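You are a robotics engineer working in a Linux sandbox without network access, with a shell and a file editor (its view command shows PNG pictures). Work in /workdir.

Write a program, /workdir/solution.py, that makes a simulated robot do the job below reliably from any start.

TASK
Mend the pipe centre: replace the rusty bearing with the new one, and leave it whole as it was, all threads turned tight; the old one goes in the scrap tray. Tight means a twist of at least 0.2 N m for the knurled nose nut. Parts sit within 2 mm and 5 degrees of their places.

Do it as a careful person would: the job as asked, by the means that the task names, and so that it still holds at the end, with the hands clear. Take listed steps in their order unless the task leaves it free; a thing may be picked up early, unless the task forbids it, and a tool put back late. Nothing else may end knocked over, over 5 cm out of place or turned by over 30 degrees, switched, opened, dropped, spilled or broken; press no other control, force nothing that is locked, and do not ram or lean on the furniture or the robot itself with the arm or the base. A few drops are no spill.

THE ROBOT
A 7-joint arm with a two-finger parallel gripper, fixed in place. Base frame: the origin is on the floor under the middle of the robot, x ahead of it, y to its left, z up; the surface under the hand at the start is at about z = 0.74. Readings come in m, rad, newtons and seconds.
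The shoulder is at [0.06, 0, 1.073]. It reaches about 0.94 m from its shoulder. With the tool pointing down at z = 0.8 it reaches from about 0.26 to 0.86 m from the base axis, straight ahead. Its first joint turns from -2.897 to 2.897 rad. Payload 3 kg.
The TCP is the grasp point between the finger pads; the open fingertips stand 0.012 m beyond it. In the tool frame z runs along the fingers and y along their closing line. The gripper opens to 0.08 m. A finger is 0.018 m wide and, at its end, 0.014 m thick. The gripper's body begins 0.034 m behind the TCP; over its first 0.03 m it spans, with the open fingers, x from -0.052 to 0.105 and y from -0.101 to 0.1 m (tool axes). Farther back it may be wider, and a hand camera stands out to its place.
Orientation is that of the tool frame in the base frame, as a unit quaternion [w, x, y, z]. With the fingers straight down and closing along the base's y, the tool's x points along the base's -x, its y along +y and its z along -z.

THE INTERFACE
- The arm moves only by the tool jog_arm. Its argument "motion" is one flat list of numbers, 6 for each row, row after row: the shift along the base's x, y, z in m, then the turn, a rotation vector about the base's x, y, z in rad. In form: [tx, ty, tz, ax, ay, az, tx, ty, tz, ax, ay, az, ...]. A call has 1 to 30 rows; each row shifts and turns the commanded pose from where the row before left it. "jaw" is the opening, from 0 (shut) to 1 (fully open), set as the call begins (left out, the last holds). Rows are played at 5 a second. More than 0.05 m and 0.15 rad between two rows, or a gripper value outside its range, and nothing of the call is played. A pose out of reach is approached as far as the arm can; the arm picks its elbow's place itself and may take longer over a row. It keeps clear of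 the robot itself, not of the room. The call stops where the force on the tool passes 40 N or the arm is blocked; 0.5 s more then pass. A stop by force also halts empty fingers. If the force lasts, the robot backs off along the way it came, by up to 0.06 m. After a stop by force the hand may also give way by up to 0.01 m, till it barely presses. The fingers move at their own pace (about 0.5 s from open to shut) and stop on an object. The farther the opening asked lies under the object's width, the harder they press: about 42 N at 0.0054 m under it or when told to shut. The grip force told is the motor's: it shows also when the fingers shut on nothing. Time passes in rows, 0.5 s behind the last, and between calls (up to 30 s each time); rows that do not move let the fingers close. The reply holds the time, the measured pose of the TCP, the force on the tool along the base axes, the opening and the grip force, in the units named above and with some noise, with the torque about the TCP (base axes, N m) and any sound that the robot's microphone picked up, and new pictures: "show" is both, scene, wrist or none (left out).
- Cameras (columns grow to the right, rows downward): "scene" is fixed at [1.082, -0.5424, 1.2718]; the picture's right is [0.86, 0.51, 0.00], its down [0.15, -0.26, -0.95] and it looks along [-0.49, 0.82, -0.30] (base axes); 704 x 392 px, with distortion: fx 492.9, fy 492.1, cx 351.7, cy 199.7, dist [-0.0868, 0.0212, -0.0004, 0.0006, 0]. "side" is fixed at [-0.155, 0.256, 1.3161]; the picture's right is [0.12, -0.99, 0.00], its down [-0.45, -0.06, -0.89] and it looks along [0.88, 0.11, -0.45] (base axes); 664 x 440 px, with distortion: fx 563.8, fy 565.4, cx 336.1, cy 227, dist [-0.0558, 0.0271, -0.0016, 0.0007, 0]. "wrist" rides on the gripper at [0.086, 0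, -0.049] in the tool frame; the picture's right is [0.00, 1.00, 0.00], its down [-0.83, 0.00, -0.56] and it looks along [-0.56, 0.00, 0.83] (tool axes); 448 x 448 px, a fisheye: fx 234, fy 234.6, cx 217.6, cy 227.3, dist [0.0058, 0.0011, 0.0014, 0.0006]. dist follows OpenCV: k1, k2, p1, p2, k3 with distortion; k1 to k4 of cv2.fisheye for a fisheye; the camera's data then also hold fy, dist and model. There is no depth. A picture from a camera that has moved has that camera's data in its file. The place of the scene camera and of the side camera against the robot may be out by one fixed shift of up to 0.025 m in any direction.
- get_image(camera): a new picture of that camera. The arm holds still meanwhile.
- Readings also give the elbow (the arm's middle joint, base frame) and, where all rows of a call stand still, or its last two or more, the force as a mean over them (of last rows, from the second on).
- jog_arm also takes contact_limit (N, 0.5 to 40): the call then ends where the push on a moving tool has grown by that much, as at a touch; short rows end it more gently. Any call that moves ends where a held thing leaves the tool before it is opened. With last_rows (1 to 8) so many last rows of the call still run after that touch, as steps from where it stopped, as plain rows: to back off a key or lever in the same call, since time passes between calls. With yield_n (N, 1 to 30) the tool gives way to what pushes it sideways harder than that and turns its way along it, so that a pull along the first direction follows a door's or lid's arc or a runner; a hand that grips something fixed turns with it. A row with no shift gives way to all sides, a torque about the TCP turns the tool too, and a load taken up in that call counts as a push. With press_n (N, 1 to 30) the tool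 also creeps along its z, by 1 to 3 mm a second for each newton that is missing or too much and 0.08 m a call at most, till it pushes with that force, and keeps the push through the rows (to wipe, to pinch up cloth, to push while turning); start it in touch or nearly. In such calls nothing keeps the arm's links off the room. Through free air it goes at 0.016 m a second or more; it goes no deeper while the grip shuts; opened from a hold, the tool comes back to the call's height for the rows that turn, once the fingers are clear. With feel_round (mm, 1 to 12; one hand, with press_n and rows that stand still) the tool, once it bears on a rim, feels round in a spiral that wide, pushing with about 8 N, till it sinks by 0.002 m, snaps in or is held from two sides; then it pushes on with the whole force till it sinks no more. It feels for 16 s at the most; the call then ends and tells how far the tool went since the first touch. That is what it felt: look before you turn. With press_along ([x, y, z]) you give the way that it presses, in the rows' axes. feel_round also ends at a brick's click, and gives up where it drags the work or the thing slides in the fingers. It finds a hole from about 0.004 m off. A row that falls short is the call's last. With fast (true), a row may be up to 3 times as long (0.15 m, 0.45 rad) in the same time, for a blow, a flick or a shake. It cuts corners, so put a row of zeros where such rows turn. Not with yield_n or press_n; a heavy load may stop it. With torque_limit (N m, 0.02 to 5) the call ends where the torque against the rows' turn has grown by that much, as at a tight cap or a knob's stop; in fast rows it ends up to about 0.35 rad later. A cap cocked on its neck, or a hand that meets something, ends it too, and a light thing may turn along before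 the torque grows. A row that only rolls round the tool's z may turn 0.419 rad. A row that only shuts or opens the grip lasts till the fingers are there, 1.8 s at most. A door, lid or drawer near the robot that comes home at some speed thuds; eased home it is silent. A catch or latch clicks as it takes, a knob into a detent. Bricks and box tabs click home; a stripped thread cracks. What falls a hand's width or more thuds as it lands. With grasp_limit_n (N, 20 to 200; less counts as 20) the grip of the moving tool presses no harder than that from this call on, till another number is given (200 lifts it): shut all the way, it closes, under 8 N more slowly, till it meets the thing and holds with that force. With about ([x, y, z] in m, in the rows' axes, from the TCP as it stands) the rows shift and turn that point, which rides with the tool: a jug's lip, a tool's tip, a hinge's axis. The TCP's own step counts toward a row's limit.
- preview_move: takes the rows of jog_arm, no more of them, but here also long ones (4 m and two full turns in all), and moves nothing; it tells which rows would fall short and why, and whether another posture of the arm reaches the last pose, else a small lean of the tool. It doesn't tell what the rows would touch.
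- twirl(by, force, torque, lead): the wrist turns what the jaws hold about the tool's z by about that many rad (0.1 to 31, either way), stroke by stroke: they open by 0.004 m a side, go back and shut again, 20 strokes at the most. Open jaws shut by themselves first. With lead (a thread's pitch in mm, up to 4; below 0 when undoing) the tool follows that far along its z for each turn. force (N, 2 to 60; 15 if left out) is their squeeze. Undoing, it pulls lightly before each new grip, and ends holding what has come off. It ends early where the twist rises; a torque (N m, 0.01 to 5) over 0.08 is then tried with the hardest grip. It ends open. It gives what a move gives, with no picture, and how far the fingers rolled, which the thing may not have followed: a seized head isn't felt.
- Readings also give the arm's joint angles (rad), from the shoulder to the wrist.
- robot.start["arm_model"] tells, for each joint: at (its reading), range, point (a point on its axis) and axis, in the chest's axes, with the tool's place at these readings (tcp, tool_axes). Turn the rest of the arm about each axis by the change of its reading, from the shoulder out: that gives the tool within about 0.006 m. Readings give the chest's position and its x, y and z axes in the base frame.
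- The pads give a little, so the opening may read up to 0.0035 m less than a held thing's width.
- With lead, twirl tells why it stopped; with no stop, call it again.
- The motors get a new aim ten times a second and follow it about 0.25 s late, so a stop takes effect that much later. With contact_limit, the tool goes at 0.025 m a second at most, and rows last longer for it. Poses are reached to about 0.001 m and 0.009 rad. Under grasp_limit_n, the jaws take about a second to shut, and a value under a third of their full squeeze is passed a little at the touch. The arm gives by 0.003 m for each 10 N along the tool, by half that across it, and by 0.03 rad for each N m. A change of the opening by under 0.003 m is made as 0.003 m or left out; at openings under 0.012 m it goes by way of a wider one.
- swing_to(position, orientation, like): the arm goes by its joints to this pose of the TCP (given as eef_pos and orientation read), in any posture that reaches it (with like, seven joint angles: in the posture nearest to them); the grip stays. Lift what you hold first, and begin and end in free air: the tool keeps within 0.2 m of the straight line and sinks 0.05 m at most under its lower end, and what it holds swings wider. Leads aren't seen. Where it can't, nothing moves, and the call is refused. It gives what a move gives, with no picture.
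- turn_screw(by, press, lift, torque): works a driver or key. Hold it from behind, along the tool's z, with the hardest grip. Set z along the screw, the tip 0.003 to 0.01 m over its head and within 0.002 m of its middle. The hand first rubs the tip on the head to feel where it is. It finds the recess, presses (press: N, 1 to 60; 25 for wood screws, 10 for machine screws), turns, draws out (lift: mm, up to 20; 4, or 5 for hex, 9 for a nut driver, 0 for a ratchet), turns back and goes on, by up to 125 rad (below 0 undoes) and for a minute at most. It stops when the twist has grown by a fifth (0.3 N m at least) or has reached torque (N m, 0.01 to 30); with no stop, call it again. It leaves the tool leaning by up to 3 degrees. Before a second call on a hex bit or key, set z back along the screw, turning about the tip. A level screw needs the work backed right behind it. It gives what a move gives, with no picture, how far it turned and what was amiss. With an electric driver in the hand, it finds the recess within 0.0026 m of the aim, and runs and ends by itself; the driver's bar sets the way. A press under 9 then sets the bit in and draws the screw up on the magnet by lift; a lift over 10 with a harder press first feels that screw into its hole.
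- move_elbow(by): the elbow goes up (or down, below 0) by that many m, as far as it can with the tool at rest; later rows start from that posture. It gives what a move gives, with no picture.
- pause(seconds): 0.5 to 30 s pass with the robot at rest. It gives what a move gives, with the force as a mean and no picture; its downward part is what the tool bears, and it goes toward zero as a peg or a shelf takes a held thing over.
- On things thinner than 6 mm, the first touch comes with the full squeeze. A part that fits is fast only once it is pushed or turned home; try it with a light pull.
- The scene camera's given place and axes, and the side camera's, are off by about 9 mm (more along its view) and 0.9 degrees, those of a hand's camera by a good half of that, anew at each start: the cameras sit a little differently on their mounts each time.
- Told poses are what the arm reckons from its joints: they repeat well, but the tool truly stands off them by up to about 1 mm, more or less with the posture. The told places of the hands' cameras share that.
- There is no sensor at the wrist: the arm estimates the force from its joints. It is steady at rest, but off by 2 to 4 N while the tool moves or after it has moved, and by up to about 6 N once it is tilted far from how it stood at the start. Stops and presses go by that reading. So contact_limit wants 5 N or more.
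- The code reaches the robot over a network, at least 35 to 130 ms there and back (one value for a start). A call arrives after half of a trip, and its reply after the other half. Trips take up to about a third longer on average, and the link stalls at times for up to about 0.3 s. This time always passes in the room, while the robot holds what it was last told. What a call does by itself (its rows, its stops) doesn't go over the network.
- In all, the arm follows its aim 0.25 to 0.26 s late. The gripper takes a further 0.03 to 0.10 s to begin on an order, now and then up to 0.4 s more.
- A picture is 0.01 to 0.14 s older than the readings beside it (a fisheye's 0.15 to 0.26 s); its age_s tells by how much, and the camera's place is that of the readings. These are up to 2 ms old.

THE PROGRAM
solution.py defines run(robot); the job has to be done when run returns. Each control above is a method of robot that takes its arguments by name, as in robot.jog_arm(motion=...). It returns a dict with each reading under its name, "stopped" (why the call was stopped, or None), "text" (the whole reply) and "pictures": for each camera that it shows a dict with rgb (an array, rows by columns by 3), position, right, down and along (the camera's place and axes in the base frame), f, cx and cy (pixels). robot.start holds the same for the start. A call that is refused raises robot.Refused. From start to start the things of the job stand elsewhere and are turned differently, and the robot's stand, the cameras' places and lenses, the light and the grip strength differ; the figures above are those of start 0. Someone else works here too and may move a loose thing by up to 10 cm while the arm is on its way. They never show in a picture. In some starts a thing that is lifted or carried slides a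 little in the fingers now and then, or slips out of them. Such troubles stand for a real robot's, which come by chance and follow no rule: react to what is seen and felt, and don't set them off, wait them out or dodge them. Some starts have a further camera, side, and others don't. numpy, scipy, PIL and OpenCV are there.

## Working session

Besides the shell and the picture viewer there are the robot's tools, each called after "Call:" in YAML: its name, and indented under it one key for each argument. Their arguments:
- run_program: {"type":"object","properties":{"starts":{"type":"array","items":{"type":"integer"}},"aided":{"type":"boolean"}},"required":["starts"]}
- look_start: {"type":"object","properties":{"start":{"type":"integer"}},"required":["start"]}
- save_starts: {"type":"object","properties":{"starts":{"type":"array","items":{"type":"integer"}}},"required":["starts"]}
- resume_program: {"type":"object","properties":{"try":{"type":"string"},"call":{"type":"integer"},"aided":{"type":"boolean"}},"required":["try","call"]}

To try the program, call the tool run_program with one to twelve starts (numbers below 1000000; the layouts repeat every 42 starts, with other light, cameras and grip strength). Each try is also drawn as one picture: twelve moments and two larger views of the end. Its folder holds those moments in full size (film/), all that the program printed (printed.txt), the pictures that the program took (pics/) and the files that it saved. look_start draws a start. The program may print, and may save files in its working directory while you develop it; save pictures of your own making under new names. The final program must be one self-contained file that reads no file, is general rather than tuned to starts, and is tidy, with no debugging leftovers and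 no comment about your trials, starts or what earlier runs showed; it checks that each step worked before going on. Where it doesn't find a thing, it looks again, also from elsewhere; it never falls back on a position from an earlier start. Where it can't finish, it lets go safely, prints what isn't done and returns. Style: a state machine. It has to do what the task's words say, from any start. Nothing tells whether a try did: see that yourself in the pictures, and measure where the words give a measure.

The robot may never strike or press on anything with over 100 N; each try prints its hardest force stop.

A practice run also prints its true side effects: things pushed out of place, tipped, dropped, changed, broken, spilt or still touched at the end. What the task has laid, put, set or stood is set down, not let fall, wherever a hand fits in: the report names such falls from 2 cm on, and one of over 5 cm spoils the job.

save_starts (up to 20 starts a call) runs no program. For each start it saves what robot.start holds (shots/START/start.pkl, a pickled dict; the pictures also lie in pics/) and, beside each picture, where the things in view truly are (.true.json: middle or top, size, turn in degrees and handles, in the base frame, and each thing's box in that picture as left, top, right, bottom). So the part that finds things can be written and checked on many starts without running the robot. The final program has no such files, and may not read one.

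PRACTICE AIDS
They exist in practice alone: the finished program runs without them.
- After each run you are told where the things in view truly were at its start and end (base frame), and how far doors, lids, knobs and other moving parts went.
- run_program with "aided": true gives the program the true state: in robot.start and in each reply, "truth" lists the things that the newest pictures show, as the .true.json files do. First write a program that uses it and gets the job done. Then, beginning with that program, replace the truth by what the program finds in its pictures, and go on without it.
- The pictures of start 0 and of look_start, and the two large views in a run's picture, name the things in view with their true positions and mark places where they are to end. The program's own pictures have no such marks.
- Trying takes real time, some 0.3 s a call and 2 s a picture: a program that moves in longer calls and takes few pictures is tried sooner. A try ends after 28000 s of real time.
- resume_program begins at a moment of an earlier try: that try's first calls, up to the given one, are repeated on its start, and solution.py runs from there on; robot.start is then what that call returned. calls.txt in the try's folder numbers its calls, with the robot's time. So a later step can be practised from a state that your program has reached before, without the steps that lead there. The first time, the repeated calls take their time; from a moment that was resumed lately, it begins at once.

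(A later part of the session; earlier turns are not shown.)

```bash
cd /workdir && cat src/e_job.py
```

```text
# ---------------------------------------------------------------- the job

LOOKOUT = TABLE + 0.42        # the TCP height for the survey, well over the leaflet
HOVER = TABLE + 0.135         # the TCP height for looking and carrying
STROKE = (-1.25, 2.85)        # the hand's turn at the ends of a stroke on the nut, from the arm's bearing
STROKE_ANGLE = STROKE[1] - STROKE[0]
STROKE_LEAD = PITCH * STROKE_ANGLE / (2 * np.pi)
TIGHT = 0.2                   # N m
SWEEP = np.array([-0.7, -0.1, 0.5, 1.1, 1.6])    # bearings to look out from
TILTS = np.radians(np.arange(-25, 56, 5))    # of the hand, near the table
CLUTTER_HEIGHT = 0.04
NEAREST = 0.38                # to the shoulder, for the hand to look from
ATTEMPTS = 8
MOST_STEPS = 500


def room_for(part):
    """An opening that goes round the part with ease."""
    return min(2 * part.radius + 0.022, FULL_OPENING)


class Job:
    """The state machine: each state is a method that does one step, checks it and returns the next state."""

    def __init__(self, robot):
        self.arm = Arm(robot)
        self.planner = Planner(robot.start)
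        self.mount = np.zeros(6)              # the wrist camera's error, shared by all views
        self.overviews = []
        self.clutter = np.zeros((0, 2))       # places where the table is not bare
        self.plate = self.tray = self.leaflet = None
        self.spindle = None
        self.level = TABLE                    # the table top, as the arm feels it
        self.mounted = [RUSTY, *BUILD[1:]]    # on the spindle, from the bottom up
        self.proud = 0.0                      # how far the topmost of them stands above its seat
        self.lying = {}                       # the parts on the table, with their places
        self.last_seen = None                 # where to begin a search
        self.bad_spots = []                   # where parking did not work
        self.shunned = []                     # poses in which the arm was hindered
        self.part = NUT
        self.lie = None                       # of a part that needs a slanted grip
        self.middle = np.zeros(3)             # of the held part, in the tool frame
        self.grip_tilt = 0.0                  # the hand's tilt that has the held part upright
        self.axis_lines = []
        self.threaded, self.tight = True, True
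        self.charted = self.scrapped = self.centred = self.misfit = False
        self.failures = Counter()

    def run(self):
        state, steps = self.survey, 0
        while state:
            steps += 1
            state = self.attempt(state if steps < MOST_STEPS else self.give_up)
        self.report()

    def attempt(self, state):
        """Runs a state and tells the next: after a trouble that is back_off, and give_up after too many of a kind."""
        try:
            return state()
        except (Trouble, self.arm.robot.Refused) as trouble:
            print(f"{state.__name__}, {self.part.name}: {trouble}")
            if isinstance(trouble, Hindrance):
                self.shunned.append(self.arm.aim)
            if state not in (self.back_off, self.search):
                self.last_seen = self.arm.position[:2]
            self.failures[state.__name__, self.part] += 1
            return self.back_off if self.failures[state.__name__, self.part] < ATTEMPTS else self.give_up

    def report(self):
        left = [] if self.scrapped else ["the rusty bearing is not in the scrap tray"]
        left += [f"the {part.name} is not in its place" for part in BUILD if part not in self.mounted]
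        left += [] if self.tight else ["the nose nut is not tight"]
        print("Not done: " + "; ".join(left) if left else "Done: the pipe centre is mended.")

    # ------------------------------------------------------------ what the states share

    def obstacles(self, but=None, clutter=True):
        """Points on all that stands on the table; but names a part, or the spindle, to leave out."""
        clouds = [np.array([[0.0, 0.0, -1.0]])]
        if clutter:
            clouds.append(np.insert(self.clutter, 2, TABLE + CLUTTER_HEIGHT, axis=1))
        if self.leaflet:
            clouds.append(self.leaflet.to_base(leaflet_points()))
        if self.tray:
            clouds.append(self.tray.to_base(outline(*TRAY_SIZE, count=12)))
        if self.plate:
            length, width, height = PLATE_SIZE
            clouds.append(self.plate.to_base(lattice((-length / 2, length / 2, 11), (-width / 2, width / 2, 9),
                                                     (height, height, 1))))
        if self.spindle is not None and but != "spindle":
            clouds += [disc(self.spindle, 0.025, TABLE + 0.02), disc(self.spindle, 0.025, TABLE + NEW.seat)]
            clouds += [disc(self.spindle, 0.0085, TABLE + z) for z in (0.055, SMALL.seat)]
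            clouds += [disc(self.spindle, 0.005, TABLE + z) for z in (COLLAR.seat, SPINDLE_TIP)]
            clouds += [disc(self.spindle, part.radius, TABLE + part.seat + part.height) for part in self.mounted]
        clouds += [disc(xy, part.radius, TABLE + self.ground(xy) + part.height)
                   for part, xy in self.lying.items() if part != but]
        return np.vstack(clouds)

    def ground(self, xy):
        """How high over the table a part stands at this place."""
        if self.plate.covers(xy, PLATE_SIZE):
            return PLATE_SIZE[2]
        return TRAY_FLOOR if self.tray and self.tray.covers(xy, TRAY_SIZE) else 0.0

    def choose(self, choices, opening, but=None, grace=0.0):
        """The best of the choices; if it can, one that keeps off the clutter and is unlike the shunned poses."""
        fresh = [poses for poses in choices if not any(
            span(poses[0].p, pose.p) < 0.05 and abs(poses[0].yaw - pose.yaw) < 0.4 for pose in self.shunned)]
        for options, clutter in ((fresh, True), (fresh, False), (choices, False)):
            obstacles = self.obstacles(but, clutter)
            poses = self.planner.best(options, obstacles, opening, self.arm.aim.yaw, self.arm.held, grace)
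            if poses:
                return poses
        return None

    def travel(self, goal):
        arm = self.arm
        for pose in self.planner.way(arm.aim, goal, self.obstacles(), arm.opening, arm.held):
            if np.linalg.norm(pose.p - arm.aim.p) + abs(pose.yaw - arm.aim.yaw) + abs(pose.tilt - arm.aim.tilt) > 1e-4:
                arm.go(pose, pace=0.03 if arm.held else 0.045)
        arm.trim()

    def above(self, pose, z):
        return self.planner.within_reach(pose.at(z))

    def descend(self, pose, last=0.035):
        """Down to the pose with open jaws, the last of the way gently."""
        self.arm.go(pose.raised(last), pace=0.02)
        if self.arm.lower(pose.p[2], limit=10) > 0.003:
            raise Hindrance("something is in the way of the fingers")

    def take_hold(self, part, foot, lean=0.0):
        """Grips the part, whose middle is over the foot, and notes how it sits in the hand."""
        self.arm.grip(part)
        self.middle = self.arm.rot.T @ (foot + part.resting(lean) * UP - self.arm.position) * (1, 0, 1)
        self.grip_tilt, self.centred = self.arm.aim.tilt - lean, False
        self.lying.pop(part, None)

    def unmount(self):
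        self.mounted.pop()
        self.proud, self.threaded, self.misfit = 0.0, False, False

    def foot_height(self):
        """Of the held, upright part, over the table."""
        return self.arm.position[2] + (self.arm.rot @ self.middle)[2] - self.part.height / 2 - self.level

    def placing(self, xy, z, yaw, tilt=None):
        """The pose that has the held part over the place, its lowest point at z; with no tilt given, it is upright."""
        pose = Pose(np.zeros(3), yaw, self.grip_tilt if tilt is None else tilt)
        return pose._replace(p=point(xy, z + self.part.resting(pose.tilt - self.grip_tilt)) - pose.rot @ self.middle)

    def over_spindle(self, z, opening):
        """An upright pose on the spindle's axis."""
        poses = self.choose([[Pose(point(self.spindle, z), yaw)] for yaw in self.planner.yaws(self.spindle)],
                            opening, but="spindle")
        if not poses:
            raise Trouble("the spindle cannot be reached")
        return poses[0]

    def note_axis(self):
        """Jaws that are shut on the nut have the spindle's axis in their middle plane; several such planes fix it."""
        normal = self.arm.rot[:2, 1]
        self.axis_lines.append([*normal, normal @ self.arm.position[:2]])
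        lines = np.array(self.axis_lines[-8:])
        prior = 0.05 * np.c_[np.eye(2), self.spindle]
        lines = np.vstack([lines, prior])
        self.spindle = np.linalg.lstsq(lines[:, :2], lines[:, 2], rcond=None)[0]

    def feel_top(self, start, lowest, force, opening):
        """Sets the fingertips down on both sides of the spindle; tells the height of what they meet."""
        arm = self.arm
        arm.go(Pose(point(self.spindle, max(start + FINGERTIP, arm.aim.p[2])), arm.aim.yaw))
        arm.open(opening)
        arm.go(arm.aim.at(start + FINGERTIP), pace=0.02)
        arm.lower(lowest + FINGERTIP - 0.003, pace=0.002)
        top = arm.press(force, floor=lowest + FINGERTIP - 0.002) - FINGERTIP
        arm.go(Pose(point(self.spindle, top + FINGERTIP + 0.006), arm.aim.yaw), pace=0.005)
        return top

    def set_down(self, pose, opening):
        """Lowers the held part till it stands, or is just past the pose, and lets go; tells where it is."""
        arm = self.arm
        arm.go(pose.raised(0.04), pace=0.02)
        if arm.lower(pose.p[2] + 0.008) > 0.003:
            raise Trouble("something is in the way")
        arm.lower(pose.p[2] - 0.004, pace=0.0015)
        arm.relax()
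        xy = (arm.position + arm.rot @ self.middle)[:2]
        arm.open(opening)
        return xy

    def free_spot(self, part):
        """A place on the bare table near the spindle, where the hand can turn round; cramped only if it must be."""
        spots = lattice((-0.44, 0.44, 45), (-0.44, 0.44, 45)) + self.spindle
        rooms = cKDTree(np.vstack([self.clutter, *self.bad_spots, self.planner.shoulder[:2]])).query(spots)[0]
        order = np.argsort(np.linalg.norm(spots - self.spindle, axis=1) + np.maximum(0.0, 0.12 - rooms))
        spots = [xy for xy, room in zip(spots[order], rooms[order])
                 if 0.42 < span(xy, self.planner.shoulder) < 0.785 and span(xy, self.spindle) > 0.14 and room > 0.06]
        obstacles = self.obstacles()
        for within, apart, wide_apart, margin, share in ((0.3, 0.095, 0.14, 0.015, 1.0), (0.7, 0.08, 0.1, 0.005, 0.7)):
            for xy in spots:
                if span(xy, self.spindle) > within or self.tray and span(xy, self.tray.xy) < 0.13 or any(
                        span(xy, other) < (wide_apart if {part, near} & {CONE, NEW} else apart)
                        for near, other in self.lying.items()):
                    continue
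                gaps = [self.planner.clearance(Pose(point(xy, TABLE + part.hold), yaw), obstacles, room_for(part))
                        for yaw in self.planner.yaws(xy, np.pi / 6)]
                if np.mean(np.array(gaps) > margin) >= share:
                    return xy
        raise Trouble("there is no room on the table")

    def view(self):
        arm = self.arm
        return View(arm.look(), arm.pose, arm.opening, arm.held, self.mount)

    def look_at(self, xy, z=HOVER, unlike=()):
        """A view from over the place, or from as near to that as the arm gets, turned well away from unlike yaws."""
        planner = self.planner
        over = planner.polar(planner.bearing(xy), max(span(xy, planner.shoulder), NEAREST), 0)
        yaws = [yaw for yaw in planner.yaws(xy) if all(abs(np.sin(yaw - other)) > 0.85 for other in unlike)]
        for height in (z, z + 0.05, z + 0.12, z + 0.22):
            poses = self.choose([[self.above(Pose(over, yaw), height)] for yaw in yaws], FULL_OPENING)
            if poses:
                self.travel(poses[0])
                break
        return self.view()

    def look_out(self, bearing, distance, turned=0.0):
        """Swings the hand round the robot, high over everything, and adds the view from there to the overviews."""
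        arm, planner = self.arm, self.planner
        start = planner.bearing(arm.aim.p)
        for angle in np.linspace(start, bearing, int(abs(bearing - start) / 0.65) + 2)[1:]:
            arm.go(planner.within_reach(Pose(planner.polar(angle, distance, LOOKOUT), angle + turned)))
        self.overviews.append(self.view())

    def viewpoints(self, centre):
        """Places to look from: the centre, then a ring round the spindle, the nearest first."""
        ring = self.spindle + 0.24 * heading(self.planner.bearing(self.spindle) + np.arange(1, 8) * np.pi / 4).T
        return [centre, *sorted(ring, key=lambda xy: span(xy, centre))]

    def possible(self, view, part):
        """A test for places where the part may show: not on other things, and not among the leaflet's prints."""
        taken = [(xy, other.radius) for other, xy in self.lying.items() if other != part]
        taken += [(self.spindle, 0.025), (self.planner.shoulder, NEAREST - 0.1)]
        page = self.leaflet.to_base(leaflet_points()) if self.leaflet else np.zeros((1, 3))
        return lambda xy: (all(span(xy, other) > radius + part.height / 2 for other, radius in taken)
                           and distance_to_rod(page, view.frame()[0], point(xy, TABLE + part.height)) > 0.011)

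    def leniency(self, part):
        """Each search that has failed lowers the likeness asked of a part."""
        return 0.03 * min(self.failures["search", part], 4)

    def spot(self, view, part, centre, reach):
        """Where the part stands upright in the view, within reach of the centre; or None."""
        allowed, least = self.possible(view, part), 0.62 - self.leniency(part)
        xy = view.find(part, centre, reach, self.ground(centre), allowed, least)
        if xy is not None and self.ground(xy) != self.ground(centre):
            xy = view.find(part, xy, 0.02, self.ground(xy), allowed, least)
        return xy

    def sight(self, view, xy, reach):
        """Where this step's part lies near the place, or None; against glare it looks again from another side."""
        found = self.spot(view, self.part, xy, reach)
        if found is None:
            found = self.spot(self.look_at(xy, unlike=[self.arm.aim.yaw]), self.part, xy, reach)
        return found

    def confirm(self, view, xy, reach):
        """Notes where this step's part lies; if it does not show near the place, it is lost."""
        found = self.sight(view, xy, reach)
        if found is None:
            self.lying.pop(self.part, None)
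            raise Trouble("it is not where it should lie")
        self.lying[self.part] = found
        return found

    # ------------------------------------------------------------ states: finding things

    def survey(self):
        """Sweeps the table till the pipe centre shows, then views that from both sides and from above."""
< truncated lines 281-426 >
    def stroke(self, way):
        """Takes a fresh grip of the nut and turns it one stroke: up the thread for a way of 1, down for -1."""
        arm, foot = self.arm, self.level + NUT.seat + self.proud
        self.over_nut(STROKE[way < 0])
        self.take_hold(NUT, point(self.spindle, foot))
        self.note_axis()
        rise = np.clip(self.proud + way * STROKE_LEAD, 0, THREAD) - self.proud
        arm.roll(way * STROKE_ANGLE, rise)
        self.note_axis()
        self.proud += rise

    def over_nut(self, turned):
        """Brings the open jaws round the nut, turned so far from the arm's bearing."""
        arm = self.arm
        pose = Pose(point(self.spindle, self.level + NUT.seat + self.proud + NUT.hold),
                    self.planner.bearing(self.spindle) + turned)
        arm.open(room_for(NUT))
        if span(arm.aim.p, pose.p) > 0.005 or abs(arm.aim.tilt) > 0.03:
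            self.travel(pose.at(HOVER))
        arm.roll(pose.yaw - arm.aim.yaw)
        arm.trim()
        arm.go(pose, pace=0.01)

    def unscrew(self):
        """Turns the nut off, stroke by stroke, till it comes away under a light pull."""
        self.tight = False
        for _ in range(16):
            self.stroke(1)
            if self.proud > THREAD - 3 * STROKE_LEAD and self.comes_away():
                self.unmount()
                return self.lift_off
        raise Trouble("the nut does not come off")

    def comes_away(self):
        """Tries the held nut with a light pull."""
        arm = self.arm
        pose, before = arm.aim, arm.position[2]
        arm.go(pose.raised(0.003))
        if arm.position[2] - before > 0.002:
            return True
        arm.go(pose)
        return False

    def take_off(self):
        arm, part = self.arm, self.part
        foot = point(self.spindle, self.level + part.seat + self.proud)
        if part.seat + self.proud + part.hold < SPINDLE_TIP - PALM + 0.001:
            pose = self.deep_grip(foot)
        else:
            pose = self.over_spindle(foot[2] + part.hold, room_for(part))
        arm.open(room_for(part))
        self.travel(pose.raised(max(self.level + SPINDLE_TIP + 0.03 - pose.p[2], 0.03)))
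        self.descend(pose)
        self.unmount()
        self.take_hold(part, foot)
        return self.lift_off

    def deep_grip(self, foot):
        """The lowest bearing sits too deep for the upright hand: the palm would meet the spindle's tip."""
        choices = []
        for yaw in self.planner.yaws(foot):
            pose = Pose(np.zeros(3), yaw, np.radians(30))
            pose = pose._replace(p=foot + 0.005 * UP - pose.rot @ (0.003, 0, 0.009))
            choices.append([pose, pose.raised(0.075)])
        poses = self.choose(choices, room_for(self.part), but="spindle")
        if not poses:
            raise Trouble("the bearing cannot be reached")
        return poses[0]

    def lift_off(self):
        """Draws the gripped part straight up off the spindle."""
        arm, part = self.arm, self.part
        rise = SPINDLE_TIP - self.foot_height() + 0.016
        arm.go(arm.aim.raised(min(rise, 0.024)), pace=0.003)
        if rise > 0.024:
            arm.go(arm.aim.raised(rise - 0.024), pace=0.008)
        return self.scrap if part == RUSTY else self.park

    def park(self):
        arm, part = self.arm, self.part
        spot = self.free_spot(part)
        poses = None
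        for tilt in (self.grip_tilt, *sorted(TILTS, key=lambda tilt: abs(tilt - self.grip_tilt))[:6]):
            choices = [self.placing(spot, self.level, yaw, tilt) for yaw in self.planner.yaws(spot)]
            poses = poses or self.choose([[pose, pose.at(HOVER)] for pose in choices], room_for(part))
        self.bad_spots.append(spot)
        if not poses:
            raise Trouble("the parking place cannot be reached")
        self.travel(poses[1])
        if not is_bare(self.view(), spot, 0.05):
            raise Trouble("something lies on the parking place")
        xy = self.set_down(poses[0], room_for(part))
        self.bad_spots.pop()
        arm.go(poses[1])
        self.confirm(self.view(), xy, 0.03)
        return self.decide

    def scrap(self):
        arm = self.arm
        self.tray = find_tray([self.look_at(self.tray.xy, HOVER + 0.06)], self.tray.xy, 0.2)
        if not self.tray:
            raise Trouble("the tray is not where it was")
        poses = None
        for shift, fall in ((0.0, 0.0), (0.015, 0.0), (0.0, 0.006), (0.015, 0.006), (0.02, 0.011)):
            poses = poses or self.choose(self.tray_choices(shift, fall), 2 * RUSTY.radius + 0.01)
        if not poses:
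            raise Trouble("the tray cannot be reached")
        self.travel(poses[1])
        xy = self.set_down(poses[0], 2 * RUSTY.radius + 0.01)
        arm.go(poses[0].raised(0.03), pace=0.02)
        arm.go(poses[1])
        view = self.view()
        self.tray = find_tray([view], self.tray.xy, 0.15)
        self.confirm(view, xy, 0.05)
        return self.decide

    def tray_choices(self, shift, fall):
        """Ways to hold the bearing over the tray's floor, shifted towards the robot, with its rim so far above it."""
        xy, choices = self.tray.xy - shift * heading(self.planner.bearing(self.tray.xy)), []
        for tilt in np.radians([-15, 0, 10, 20, 30]):
            if fall + RUSTY.radius * abs(np.sin(tilt - self.grip_tilt)) < 0.015 and abs(tilt - self.grip_tilt) < 0.6:
                poses = [self.placing(xy, self.level + TRAY_FLOOR + fall, yaw, tilt) for yaw in self.planner.yaws(xy)]
                choices += [[pose, self.above(pose, HOVER)] for pose in poses]
        return choices

    # ------------------------------------------------------------ states: building it up

    def fetch(self):
        """Picks a part off the table. Two grips, a quarter turn apart, centre it in the jaws."""
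        arm, part = self.arm, self.part
        arm.open(FULL_OPENING)
        known = self.lying[part]
        xy = self.confirm(self.look_at(known), known, 0.13)
        if span(xy, known) > 0.03:
            return self.fetch
        foot = point(xy, self.level + self.ground(xy))
        opening, yaws = room_for(part), self.planner.yaws(xy)
        grips = [Pose(foot + part.hold * UP, yaw) for yaw in yaws]
        poses = self.choose([[grip.turned(share * side) for share in (0, 0.25, 0.5, 0.75, 1)] + [grip.at(HOVER)]
                             for grip in grips for side in (np.pi / 2, -np.pi / 2)
                             if yaws.min() <= grip.yaw + side <= yaws.max()], opening, but=part)
        if not poses:
            self.lie = Lie(xy, self.ground(xy))
            return self.fetch_awkward
        arm.open(opening)
        self.travel(poses[-1])
        self.descend(poses[0])
        arm.grip(part)
        normal = arm.rot[:2, 1]
        foot[:2] += normal * (normal @ (arm.position[:2] - xy))
        arm.open(opening)
        arm.go(poses[0].raised(0.003))
        arm.roll(poses[4].yaw - poses[0].yaw)
        arm.go(poses[4], pace=0.0015)
        self.take_hold(part, foot)
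        arm.go(arm.aim.at(self.level + SPINDLE_TIP + part.hold + 0.016), pace=0.02)
        self.centred = True
        return self.decide

    def fetch_awkward(self):
        """Picks up a part that lies far off, hemmed in or tipped over, to park it upright in the open."""
        arm, part, lie = self.arm, self.part, self.lie
        foot, opening = point(lie.xy, self.level + lie.floor), 2 * part.radius + 0.018
        grips = self.slanted_grips(lie, foot)
        for grace, most in product((0.0, 0.004, 0.009), np.radians([5, 40, 55, 70, 130])):
            choices = [[pose, self.above(pose, pose.p[2] + 0.03), self.above(pose, HOVER)] for pose, lean in grips
                       if abs(pose.tilt - lean - np.mean(TILTS)) < np.ptp(TILTS) / 2 - 0.1 + most]
            poses = self.choose(choices, opening, but=part, grace=grace)
            if poses:
                break
        else:
            raise Trouble("it lies where the hand cannot get at it")
        arm.open(opening)
        self.travel(poses[2])
        del self.lying[part]
        arm.go(poses[1], pace=0.02)
        self.descend(poses[0])
        self.take_hold(part, foot, next(lean for pose, lean in grips if pose is poses[0]))
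        arm.go(poses[1], pace=0.01)
        arm.go(poses[2], pace=0.02)
        return self.scrap if part == RUSTY and abs(lie.lean) < 0.2 else self.park

    def slanted_grips(self, lie, foot):
        """Grips across the part's level diameter, each with the part's lean in the sense of the hand's tilt."""
        part, yaws, grips = self.part, self.planner.yaws(foot), []
        waist = foot + part.resting(lie.lean) * UP + lie.rot[:, 2] * part.edges[:2, 1].mean()
        sides = [(lie.way + count * np.pi, lie.lean * (-1) ** count) for count in range(-4, 5)]
        sides += [(yaw, lie.lean * np.cos(yaw - lie.way)) for yaw in yaws
                  if abs(lie.lean * np.sin(yaw - lie.way)) < 0.2]
        alike = 2 * np.pi if part == CONE else np.pi
        for yaw, lean in sides:
            for tilt in TILTS if yaws.min() <= yaw <= yaws.max() else ():
                pose = Pose(np.zeros(3), yaw, tilt)
                pose = pose._replace(p=waist - 0.006 * pose.rot[:, 2])
                corner = pose.p + pose.rot @ (-0.009 * np.sign(tilt), 0, FINGERTIP)
                flips = np.round((tilt - lean - np.mean(TILTS)) / alike)
                grips.append((pose.raised(max(foot[2] + 0.002 - corner[2], 0.0)), lean + flips * alike))
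        return grips

    def fit(self):
        """Threads the held part on the spindle and pushes it down as far as the hand can follow."""
        arm, part = self.arm, self.part
        self.centred = False
        seat = self.level + part.seat + (THREAD - 0.002 if part == NUT else 0.0)
        yaw = self.over_spindle(seat + part.hold, room_for(part)).yaw
        if part == NUT:
            yaw = self.planner.bearing(self.spindle) + STROKE[1]
        entry = self.placing(self.spindle, self.level + SPINDLE_TIP + 0.004, yaw)
        floor = max(self.placing(self.spindle, seat, yaw).p[2], self.level + SPINDLE_TIP - PALM + 0.005)
        self.travel(entry.raised(0.012))
        arm.go(entry.raised(0.005))
        arm.trim()
        arm.go(entry)
        arm.lower(floor - 0.001)
        if not self.past_rim(0.0015):
            arm.rest(3, press_n=9, feel_round=4)
            arm.lower(floor - 0.001)
        if not self.past_rim(0.0 if part == NUT else 0.0015):
            raise Trouble("it does not go on to the spindle")
        if part == NUT:
            return self.start_nut
        if arm.position[2] > floor + 0.002:
            arm.press(0.75 * part.push, floor + 0.002)
        self.mounted.append(part)
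        self.proud = max(self.foot_height() - part.seat, 0.0001)
        arm.relax()
        arm.open(room_for(part))
        return self.seat

    def past_rim(self, by):
        return self.foot_height() < self.part.rim - by

    def seat(self):
        """Presses the topmost part home with the fingertips and checks its height."""
        part = self.part = self.mounted[-1]
        home = self.level + part.seat + part.height
        top = self.feel_top(home + self.proud + 0.006, home, part.push, 0.022 if part == NEW else 0.016)
        self.proud = top - home
        if abs(self.proud) > 0.0013:
            self.misfit = self.failures["seat", part] % 2 == 1
            raise Trouble(f"it stands {1000 * self.proud:.1f} mm above its seat")
        self.proud = 0.0
        self.arm.go(self.arm.aim.at(HOVER))
        return self.decide

    def start_nut(self):
        """Turns the nut on to the thread under a light push, and tries it with a pull."""
        arm = self.arm
        for attempt in range(3):
            if attempt:
                self.over_nut(STROKE[1])
                self.take_hold(NUT, point(self.spindle, self.level + NUT.seat + self.proud))
            self.proud = self.foot_height() - NUT.seat
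            arm.press(NUT.push)
            arm.roll(-STROKE_ANGLE, -STROKE_LEAD, swing=0.25)
            arm.relax()
            pose = arm.aim
            if not self.comes_away():
                self.mounted.append(NUT)
                self.threaded, self.proud = True, THREAD - STROKE_LEAD
                arm.open(room_for(NUT))
                return self.screw_down
            arm.go(pose)
        raise Trouble("the thread does not catch")

    def screw_down(self):
        for _ in range(int(self.proud / STROKE_LEAD) + 2):
            self.stroke(-1)
        return self.tighten

    def tighten(self):
        """Turns the nut with the hardest grip till the pads slip, measures that twist, and feels that it is home."""
        arm, home = self.arm, self.level + NUT.seat + NUT.height

        def mean_twist():
            twists = []
            for _ in range(18):
                arm.roll(-0.06)
                twists.append(arm.twist)
            return np.mean(twists[4:])

        self.over_nut(1.4)
        idle = mean_twist()
        self.over_nut(1.4)
        arm.grip(NUT)
        twist = mean_twist() - idle
        arm.open(room_for(NUT))
        self.proud = max(self.feel_top(home + THREAD + 0.003, home, 8, 0.014) - home, 0.0)
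        if self.proud > 0.001:
            self.misfit = twist > TIGHT / 2
            raise Trouble(f"it stands {1000 * self.proud:.1f} mm above its seat")
        if twist < TIGHT:
            raise Trouble(f"it turns under {twist:.2f} N m")
        print(f"The nose nut holds against {twist:.2f} N m.")
        self.tight = True
        return self.decide

    # ------------------------------------------------------------ states: ends and troubles

    def finish(self):
        self.arm.go(self.above(self.arm.aim, HOVER + 0.06))
        self.arm.open(FULL_OPENING)
        return None

    def back_off(self):
        """After a trouble: lets go of what is on the spindle, and draws the hand up."""
        arm = self.arm
        stuck = self.failures["back_off", self.part] and self.charted and span(arm.position, self.spindle) < 0.02
        if not arm.held or self.part in self.mounted or stuck:
            arm.open(min(max(arm.opening + 0.02, room_for(self.part)), FULL_OPENING))
        arm.go(self.above(arm.aim, max(arm.aim.p[2], HOVER + 0.01)), pace=0.01)
        return self.decide

    def put_down(self):
        """Lowers the held part right where the hand is, till it stands, and lets go."""
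        self.arm.lower(self.level + FINGERTIP)
        self.arm.relax()
        self.arm.open(FULL_OPENING)
        return self.back_off

    def give_up(self):
        """Sets down what is held and takes the hand away."""
        self.attempt(self.back_off)
        for state in (self.park, self.park, self.put_down):
            if self.arm.held:
                self.attempt(state)
        self.attempt(self.finish)
        return None


def run(robot):
    Job(robot).run()
```

```bash
cd /workdir && sed -n 278,428p src/e_job.py
```

```text
    def survey(self):
        """Sweeps the table till the pipe centre shows, then views that from both sides and from above."""
        arm, planner = self.arm, self.planner
        arm.open(FULL_OPENING)
        arm.go(self.above(arm.aim, LOOKOUT))
        self.overviews, again = [], self.failures["survey", NUT] + self.failures["measure", NUT]
        start, distance = planner.bearing(arm.position), 0.44 - 0.03 * (again % 2)
        for bearing in sorted(SWEEP + 0.1 * (again % 3), key=lambda bearing: abs(bearing - start)):
            self.look_out(bearing, distance)
            plate = find_plate(self.overviews, planner.shoulder[:2], 0.9, least_views=2)
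            if plate:
                break
        else:
            raise Trouble("the pipe centre is not in sight")
        bearing = planner.bearing(plate.xy)
        side = 0.35 if planner.bearing(arm.position) > bearing else -0.35
        self.look_out(bearing + side, distance)
        self.look_out(bearing - side, distance)
        for turned in (2.8, 0.0):
            self.look_out(bearing, span(plate.xy, planner.shoulder), turned)
        self.plate = find_plate(self.overviews, plate.xy, 0.4, least_views=3)
        if not self.plate:
            raise Trouble("the pipe centre is not in sight")
        self.spindle, self.leaflet = self.plate.xy, find_leaflet(self.overviews[-2:], self.plate.xy)
        if not self.leaflet and again < 2:
            raise Trouble("the leaflet, which the hand has to keep clear of, is not in sight")
        return self.measure

    def measure(self):
        """Finds the spindle's axis from close by, and the height of the nut by touch."""
        top, bearing = NUT.seat + NUT.height, self.planner.bearing(self.spindle)
        views = []
        for height, yaw in ((0.12, 0.0), *((0.045, yaw) for yaw in (0.0, 2.6, 1.75, 0.9, STROKE[0]))):
            self.travel(self.above(Pose(point(self.spindle, 0), bearing + yaw), TABLE + top + height))
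            views.append(self.view())
        self.spindle, self.mount[:] = calibrate(views, self.spindle)
        felt = self.feel_top(TABLE + top + 0.012, TABLE + top - 0.004, 8, 0.014)
        if abs(felt - top - TABLE) > 0.004:
            raise Trouble("the nut is not where it was seen")
        self.level = felt - top
        return self.chart

    def chart(self):
        """With the camera's error known, reads from the overviews where everything stands."""
        views, spindle = self.overviews, self.spindle
        near = spindle - 0.08 * heading(self.planner.bearing(spindle))
        self.plate = (find_plate(views, spindle, 0.02, least_views=1) or self.plate)._replace(xy=spindle)
        self.leaflet = find_leaflet(views[-2:], spindle) or self.leaflet
        self.tray = find_tray(views, spindle, 0.6)
        sights = (self.spot(view, NEW, near, 0.4) for view in views[::-1])
        new = next((xy for xy in sights if xy is not None), None)
        self.last_seen = near
        if new is not None:
            self.lying[NEW] = new
        clutter = find_clutter(views, spindle)
        unknown = cKDTree(self.obstacles(clutter=False)[:, :2]).query(clutter)[0] > 0.035
        self.clutter = np.array([xy for xy in clutter[unknown] if not self.ground(xy)
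                                 and 0.3 < span(xy, self.planner.shoulder) < 1.0]).reshape(-1, 2)
        self.charted = True
        return self.decide

    def decide(self):
        """Picks the next step from where the parts are."""
        if not self.charted:
            return self.survey
        known = [*self.mounted, *self.lying, self.arm.held] + [RUSTY] * self.scrapped
        lost = [part for part in FACES if part not in known]
        if lost and not self.arm.held:
            self.part = lost[0]
            return self.search
        if not self.tray:
            return self.search_tray
        if self.arm.held:
            return self.scrap if self.part == RUSTY else self.fit if self.centred else self.park
        if self.is_scrapped():
            del self.lying[RUSTY]
            self.scrapped = True
        if RUSTY in self.lying:
            self.part = RUSTY
            return self.fetch
        if not self.scrapped or self.misfit:
            self.part = self.mounted[-1]
            return self.unscrew if self.threaded else self.take_off
        if self.threaded:
            return self.finish if self.tight else self.screw_down
        if self.proud:
            return self.seat
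        self.part = BUILD[len(self.mounted)]
        return self.fetch

    def search(self):
        """Finds a part that has slipped from the fingers or is not where it was."""
        part, ruled_out = self.part, []
        if span(self.last_seen, self.spindle) < 0.05 and self.on_spindle():
            return self.decide
        self.arm.open(FULL_OPENING)
        for place in self.viewpoints(self.last_seen):
            view = self.look_at(place, HOVER + 0.05)
            finds = [examine([view], part, xy) for xy in view.suspects(part, place, self.possible(view, part))]
            for score, lie in sorted(finds, key=lambda find: 0.3 * span(find[1].xy, place) - find[0]):
                if score > 0.7 - self.leniency(part) and all(span(lie.xy, xy) > 0.025 for xy in ruled_out):
                    ruled_out.append(lie.xy)
                    state = self.identify(lie.xy)
                    if state:
                        return state
        raise Trouble("it is nowhere to be seen")

    def identify(self, xy):
        """Looks at the place from three sides; if the lost part is there, tells the state that goes on with it."""
        part, views, yaws = self.part, [], []
        for _ in range(3):
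            views.append(self.look_at(xy, unlike=yaws))
            yaws.append(self.arm.aim.yaw)
        score, lie = examine(views, part, xy)
        if (score < 0.7 - self.leniency(part) or score < np.mean([view.rival(part, lie) for view in views]) - 0.03
                or not self.possible(views[0], part)(lie.xy)):
            return None
        self.lying[part], self.lie = lie.xy, lie
        upright = abs(lie.lean) < 0.2 and any(self.spot(view, part, lie.xy, 0.01) is not None for view in views)
        return self.decide if upright or self.is_scrapped() else self.fetch_awkward

    def is_scrapped(self):
        return RUSTY in self.lying and self.tray and self.tray.covers(self.lying[RUSTY], np.subtract(TRAY_SIZE, 0.03))

    def on_spindle(self):
        """Feels whether the lost part has slid down the spindle, and notes how high it stands."""
        part = self.part
        home = self.level + part.seat + part.height
        self.travel(self.over_spindle(HOVER, FULL_OPENING))
        top = self.feel_top(self.level + SPINDLE_TIP + part.height + 0.004, home - 0.002, 6, 0.021)
        self.arm.go(self.arm.aim.at(max(self.arm.aim.p[2], HOVER)))
        if top < home - 0.0012:
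            return False
        self.mounted.append(part)
        self.proud = max(top - home, 0.0001)
        self.threaded = part == NUT
        self.misfit = part == NUT or part.seat + self.proud > part.rim - 0.0015
        return True

    def search_tray(self):
        for place in self.viewpoints(self.spindle):
            self.tray = find_tray([self.look_at(place, HOVER + 0.12)], self.spindle, 0.6)
            if self.tray:
                return self.decide
        raise Trouble("the scrap tray is nowhere to be seen")

    # ------------------------------------------------------------ states: taking the centre apart

    def stroke(self, way):
        """Takes a fresh grip of the nut and turns it one stroke: up the thread for a way of 1, down for -1."""
```

```bash
cd /workdir && cat src/a_head.py src/b_arm.py src/dev.py
```

```text
"""Mend the pipe centre: swap its rusty bearing for the new one.

A state machine takes the nut, collar, cone, small bearing and spacer off the spindle and parks them on the table,
puts the rusty bearing in the scrap tray, builds the centre up again round the new bearing and tightens the nut.
Things are found with the wrist camera; the spindle's axis and the seat of each part are checked by touch.
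"""
from collections import Counter
from itertools import product
from typing import NamedTuple

import cv2
import numpy as np
from scipy.optimize import least_squares
from scipy.spatial import cKDTree
from scipy.spatial.transform import Rotation

# ---------------------------------------------------------------- the work (metres, newtons, radians)

TABLE = 0.74
SPINDLE_TIP = 0.1005          # over the table
PITCH = 0.00125
THREAD = 0.0075               # the nut's travel from loose to home
PLATE_SIZE = (0.100, 0.076, 0.014)
TRAY_SIZE = (0.130, 0.100, 0.025)
TRAY_FLOOR = 0.004
LEAFLET_SIZE = (0.420, 0.193, 0.265)
LEAFLET_RIDGE = 0.045         # how far its top edge stands behind its middle


class Part(NamedTuple):
    name: str
    radius: float
    height: float
    seat: float               # its foot over the table, when it is home on the spindle
    rim: float                # its foot over the table, when it meets the last edge on its way there
    hold: float               # the TCP over its foot, when it is gripped
    push: float               # the force that seats it

    @property
    def edges(self):
        """The circles round its outside, from the foot up, as radius and height over its middle."""
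        foot, top = (self.radius, -self.height / 2), (self.radius, self.height / 2)
        return np.array([foot, (self.radius, 0.0023), (0.0185, top[1])] if self == CONE else [foot, top])

    def resting(self, lean):
        """How high its middle is over its lowest point, when its axis leans so far."""
        return (self.edges @ (abs(np.sin(lean)), -np.cos(lean))).max()

    def level(self, lean):
        """The height at which it is drawn: that of its top, when it is upright."""
        return self.resting(lean) + self.height / 2


NUT = Part("nose nut", 0.013, 0.012, 0.092, 0.1020, 0.0142, 5)
COLLAR = Part("collar", 0.014, 0.008, 0.084, 0.1005, 0.0138, 10)
CONE = Part("cone", 0.029, 0.041, 0.042, 0.0560, 0.0265, 20)
SMALL = Part("small bearing", 0.016, 0.010, 0.068, 0.0835, 0.0142, 33)
SPACER = Part("spacer", 0.013, 0.012, 0.056, 0.0675, 0.0142, 10)
RUSTY = Part("rusty bearing", 0.020, 0.012, 0.044, 0.0675, 0.0142, 33)
NEW = Part("new bearing", 0.020, 0.012, 0.044, 0.0675, 0.0160, 33)
BUILD = (NEW, SPACER, SMALL, CONE, COLLAR, NUT)

# ---------------------------------------------------------------- the robot

FINGERTIP = 0.0123            # beyond the TCP
PALM = 0.034                  # behind the TCP
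FULL_OPENING = 0.08
GIVE = 0.00042                # of the arm, for each newton
TWIST_GIVE = 0.03             # of the arm, for each N m
UPPER_ARM, FOREARM, WRIST_OFFSET, WRIST_TO_TCP = 0.3266, 0.3928, 0.088, 0.207
FOREARM_CRANK = 0.212         # between the forearm's axis and the line from elbow to wrist
ROLL_RANGE = (-3.2, 1.5)      # of the last joint, as far as the elbow stays up
LEAST_BEND = -0.3             # of the wrist, well short of the joint's end
UP = np.array([0.0, 0.0, 1.0])
DOWN = np.diag([-1.0, 1.0, -1.0])
RIM = Rotation.from_rotvec(np.outer(np.arange(16) * np.pi / 8, UP)).apply([1.0, 0.0, 0.0])    # a level unit circle


def heading(angle):
    return np.array([np.cos(angle), np.sin(angle)])


def unit(vectors):
    return vectors / np.linalg.norm(vectors, axis=-1, keepdims=True)


def turn(axis, angle):
    return Rotation.from_euler(axis, angle).as_matrix()


def point(xy, z):
    return np.array([xy[0], xy[1], z], float)


def span(a, b):
    """The level distance between two points."""
    return float(np.hypot(a[0] - b[0], a[1] - b[1]))


class Pose(NamedTuple):
    """The TCP, the hand's turn about the vertical (not wrapped) and its tilt, camera side up, about the jaws' line."""
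    p: np.ndarray
    yaw: float
    tilt: float = 0.0

    @property
    def rot(self):
        return turn("z", self.yaw) @ DOWN @ turn("y", self.tilt)

    def at(self, z):
        return self._replace(p=point(self.p, z))

    def raised(self, dz):
        return self.at(self.p[2] + dz)

    def turned(self, angle):
        return self._replace(yaw=self.yaw + angle)

    def towards(self, other, share):
        return Pose(*(a + share * (b - a) for a, b in zip(self, other)))


class Trouble(Exception):
    """A step did not work; the state machine decides what to try next."""


class Hindrance(Trouble):
    """The arm did not get where it was sent."""


# ---------------------------------------------------------------- moving the arm


class Arm:
    """Turns poses into rows for jog_arm and keeps track of the commanded pose, the aim."""

    def __init__(self, robot):
        self.robot = robot
        self.reading = robot.start
        self.held = None
        self.take_aim_from_reading()

    @property
    def position(self):
        return np.array(self.reading["eef_pos"], float)

    @property
    def rot(self):
        return Rotation.from_quat(np.roll(self.reading["orientation"], -1)).as_matrix()

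    @property
    def pose(self):
        p, rot = self.position, self.rot
        yaw = np.arctan2(-rot[0, 1], rot[1, 1])
        roughly = np.arctan2(p[1], p[0]) - self.reading["joint angles"][6]
        return Pose(p, yaw + 2 * np.pi * np.round((roughly - yaw) / (2 * np.pi)), np.arcsin(rot[2, 0]))

    @property
    def force(self):
        return np.array(self.reading.get("mean force", self.reading["ft_force"]), float)

    @property
    def twist(self):
        """The twist on the upright hand: the mean of the arm's estimate and of what its lag behind the aim tells."""
        return (self.reading["wrist_torque"][2] + (self.pose.yaw - self.aim.yaw) / TWIST_GIVE) / 2

    @property
    def opening(self):
        return self.reading["width"]

    def take_aim_from_reading(self):
        self.aim, self.aim_rot = self.pose, self.rot

    def jog(self, rows, **options):
        """Plays the rows; tells why they were stopped, if they were."""
        self.reading = self.robot.jog_arm(motion=[float(v) for v in np.ravel(rows)], **options)
        stopped = self.reading["stopped"]
        if "out of reach" in self.reading["text"]:
            stopped = "the pose is out of reach"
        if stopped and "row's line" in stopped:
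            self.aim = self.aim.at(self.position[2])
        elif stopped or "press_n" in options:
            self.take_aim_from_reading()
        if self.held and (self.opening < 0.6 * 2 * self.held.radius or "left the tool" in (stopped or "")):
            self.held = None
            raise Trouble("it slipped out of the fingers")
        if "leant on" in self.reading["text"] or "blocked" in (stopped or ""):
            raise Hindrance("the arm touches something")
        return stopped

    def move(self, goal, pace=0.04, swing=0.13, settle=0, **options):
        """Goes straight to the goal, by at most pace and swing for each row, then stands still for settle rows."""
        start = self.aim
        slack = Rotation.from_matrix(self.aim_rot @ start.rot.T).as_rotvec()
        angle = np.hypot(goal.yaw - start.yaw, goal.tilt - start.tilt) + np.linalg.norm(slack)
        count = int(np.ceil(max(np.linalg.norm(goal.p - start.p) / pace, angle / swing, 1)))
        shares = list(np.arange(1, count + 1) / count) + [1.0] * settle
        for first in range(0, len(shares), 30):
            rows = []
            for share in shares[first:first + 30]:
                pose = start.towards(goal, share)
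                rot = Rotation.from_rotvec(slack * (1 - share)).as_matrix() @ pose.rot
                rows.append([*(pose.p - self.aim.p), *Rotation.from_matrix(rot @ self.aim_rot.T).as_rotvec()])
                self.aim, self.aim_rot = pose, rot
            stopped = self.jog(np.round(rows, 7), **options)
            if stopped:
                return stopped
        return None

    def go(self, goal, **options):
        """A move through free air."""
        stopped = self.move(goal, **options)
        if stopped:
            raise Hindrance(f"a move was stopped: {stopped}")

    def roll(self, angle, rise=0.0, swing=0.4):
        """Turns the upright hand about its own axis."""
        count = int(abs(angle) / swing) + 1
        row = np.array([0, 0, rise, 0, 0, angle]) / count
        self.aim, self.aim_rot = self.aim.turned(angle).raised(rise), turn("z", angle) @ self.aim_rot
        if self.jog([row] * count):
            raise Hindrance("a turn of the hand was stopped")

    def rest(self, rows=2, **options):
        return self.jog(np.zeros((rows, 6)), **options)

    def trim(self, share=0.7):
        """In free air: takes the following error into the aim, so that the next move makes up for it."""
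        lean = Rotation.from_matrix(self.rot @ self.aim_rot.T).as_rotvec()
        self.aim = self.aim._replace(p=self.aim.p + share * (self.position - self.aim.p))
        self.aim_rot = Rotation.from_rotvec(share * lean).as_matrix() @ self.aim_rot

    def open(self, width):
        self.held = None
        self.rest(1, jaw=min(width / FULL_OPENING, 1.0))

    def grip(self, part):
        """Shuts the jaws and checks by their opening that they hold the part."""
        for _ in range(2):
            self.rest(1, jaw=0.0)
        if not -0.004 < self.opening - 2 * part.radius < 0.0015:
            raise Trouble(f"the jaws shut to {1000 * self.opening:.0f} mm, which is not the {part.name}")
        self.held = part

    def lower(self, z, limit=8, pace=0.003):
        """Goes down gently to z or till something is in the way; tells how far above z it ended."""
        for _ in range(4):
            before = self.position[2]
            stopped = self.move(self.aim.at(z), pace=pace, contact_limit=limit)
            if not stopped or self.position[2] > before - 0.001:
                break
            pace = 0.0015
        return self.position[2] - z

    def press(self, force, floor=-np.inf):
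        """Pushes down step by step, shedding side loads, till it sinks no more under the force or is at the floor."""
        firm = 0
        for _ in range(40):
            z = self.position[2]
            step = np.clip((force - self.force[2]) * GIVE, 0.0, 0.004)
            aside = np.clip(self.force[:2] * GIVE / 2, -0.001, 0.001) if self.force[2] > 4 else np.zeros(2)
            self.move(self.aim._replace(p=self.aim.p + [*aside, -step]), settle=2)
            firm = firm + 1 if self.force[2] > force - 2.5 and z - self.position[2] < 0.0003 else 0
            if firm == 2 or self.position[2] < floor:
                break
        return self.position[2]

    def relax(self):
        """Brings the aim back to where the hand is, so that it pushes on nothing."""
        self.move(self.aim._replace(p=self.position))

    def look(self):
        """A wrist picture taken at rest."""
        self.rest(1, show="wrist")
        return self.reading["pictures"]["wrist"]




# ================================================================ development only
import pickle, traceback, time
class Tap:
    def __init__(s, robot):
        s.r=robot; s.start=robot.start; s.Refused=robot.Refused; s.n=0; s.f=open('log.txt','w'); s.pics=[]; s.truth={}; s.job=None; s.note_truth(robot.start)
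    def note_truth(s,r):
        for t in r.get('truth') or []: s.truth[t['name']]=t
    def w(s,*a): s.f.write(' '.join(map(str,a))+'\n'); s.f.flush()
    def jog_arm(s,**k):
        import sys
        fr=sys._getframe(1); names=[]
        while fr and fr.f_code.co_name!='run': names.append(fr.f_code.co_name); fr=fr.f_back
        names=[n for n in names[::-1] if n not in('jog','move','go')]
        m=np.reshape(k['motion'],(-1,6)); o={a:b for a,b in k.items() if a!='motion'}
        r=s.r.jog_arm(**k); s.n+=1; s.note_truth(r)
        arm=s.job.arm; old=arm.reading; arm.reading=r; P=arm.pose; F=arm.force; arm.reading=old
        e=(P.p-arm.aim.p)*1000
        extra=[l for l in r['text'].split('\n') if not l.startswith(('clock','eef_pos','orientation','ft_force','wrist_torque','width','finger_force','joint angles','elbow','chest','truth','joints allow','stopped','mean force','stops so far'))]
        s.w(f"{s.n} t{r['clock']:.0f} {'.'.join(names)}[{s.job.part.name.split()[0]}] n{len(m)} p{P.p[0]:.4f},{P.p[1]:.4f},{P.p[2]:.4f} e{e[0]:.1f},{e[1]:.1f},{e[2]:.1f} y{P.yaw:.3f}({P.yaw-arm.aim.yaw:+.3f}) t{P.tilt:.3f} F{F[0]:.0f},{F[1]:.0f},{F[2]:.1f} T{r['wrist_torque'][2]:.2f} w{1000*r['width']:.1f} g{r['finger_force']:.0f} el{np.cross(np.r_[heading(s.job.planner.bearing(P.p)),0],np.array(r['elbow'])-s.job.planner.shoulder)[2]:+.2f}",o or '',(r['stopped'] or ''),*extra)
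        if r.get('pictures'):
            s.pics.append(dict(n=s.n,state=names,part=s.job.part.name,pic=r['pictures']['wrist'],truth=r.get('truth'),pos=r['eef_pos'],ori=r['orientation'],width=r['width'],held=arm.held and arm.held.name,lying={p.name:v for p,v in s.job.lying.items()},spindle=s.job.spindle,clutter=s.job.clutter,leaflet=s.job.leaflet and tuple(s.job.leaflet),mount=s.job.mount.copy()))
        return r
TRUE={NUT:'knurled nose nut',COLLAR:'retaining collar',CONE:'centre cone',SMALL:'small front bearing',SPACER:'bearing spacer',RUSTY:'rusty bearing',NEW:'new bearing'}
def run(robot):
    tap=Tap(robot); job=Job(tap); tap.job=job
    import builtins
    def pr(*a,**k): builtins.print(f'#{tap.n}',*[str(x)[:150] for x in a]); tap.w('###',*a)
    globals()['print']=pr
    try:
        watch(job,tap); DEV_HOOK(job,tap)
        job.run()
    except Exception: builtins.print(traceback.format_exc()[-900:]); tap.w(traceback.format_exc())
    finally:
        tap.w('FINAL',{k:(v.get('centre'),v.get('yaw'),v.get('tilt')) for k,v in tap.truth.items()})
        tap.w('spindle',job.spindle,'level',job.level)
        for p in tap.pics: p['pic']=dict(p['pic'],rgb=cv2.imencode('.png',p['pic']['rgb'])[1])
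        pickle.dump(tap.pics,open('pics.pkl','wb'))
def watch(job,tap):
    def err(name,xy):
        t=tap.truth.get(name)
        return None if xy is None else 'noT' if not t else np.round((xy-(t.get('centre') or t['top'])[:2])*1000,1)
    spot,chart=job.spot,job.chart
    def spot2(view,part,centre,reach):
        xy=spot(view,part,centre,reach)
        tap.w('   spot',part.name,'err',err(TRUE[part],xy),xy,'' if xy is None else '%.2f'%view.best_fit(part,Lie(xy,job.ground(xy)))[0],{k:v for k,v in tap.truth.get(TRUE[part],{}).items() if k in('centre','tilt')})
        return xy
    def chart2():
        n=chart()
        tap.chart=' '.join(map(str,['chart: spindle',err(TRUE[NUT],job.spindle),'pyaw %.0f'%((np.degrees(job.plate.yaw)-tap.truth['centre cone']['yaw']+90)%180-90) if 'centre cone' in tap.truth else '','lvl %.1f'%(1000*(job.level-TABLE)),'tray',job.tray and err('centre scrap',job.tray.xy),'new',err('new bearing',job.lying.get(NEW)),'leaf',job.leaflet and err('leaflet',job.leaflet.xy),'clutter',len(job.clutter),'views',len(job.overviews)]))
        tap.w(tap.chart); return n
    ex=examine
    def ex2(views,part,xy):
        s,l=ex(views,part,xy)
        if len(views)>1 or s>.62: tap.w('   examine',len(views),part.name,'%.2f'%s,'err',err(TRUE[part],l.xy),'floor %.3f lean %.0f way %.0f'%(l.floor,np.degrees(l.lean),np.degrees(l.way)),'rival %.2f'%np.mean([v.rival(part,l) for v in views]) if len(views)>1 else '',{k:v for k,v in tap.truth.get(TRUE[part],{}).items() if k in('centre','tilt','yaw')} if len(views)>1 else '')
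        return s,l
    globals()['examine']=ex2
    chart2.__name__='chart'; job.spot,job.chart=spot2,chart2
def DEV_HOOK(job,tap): pass
```

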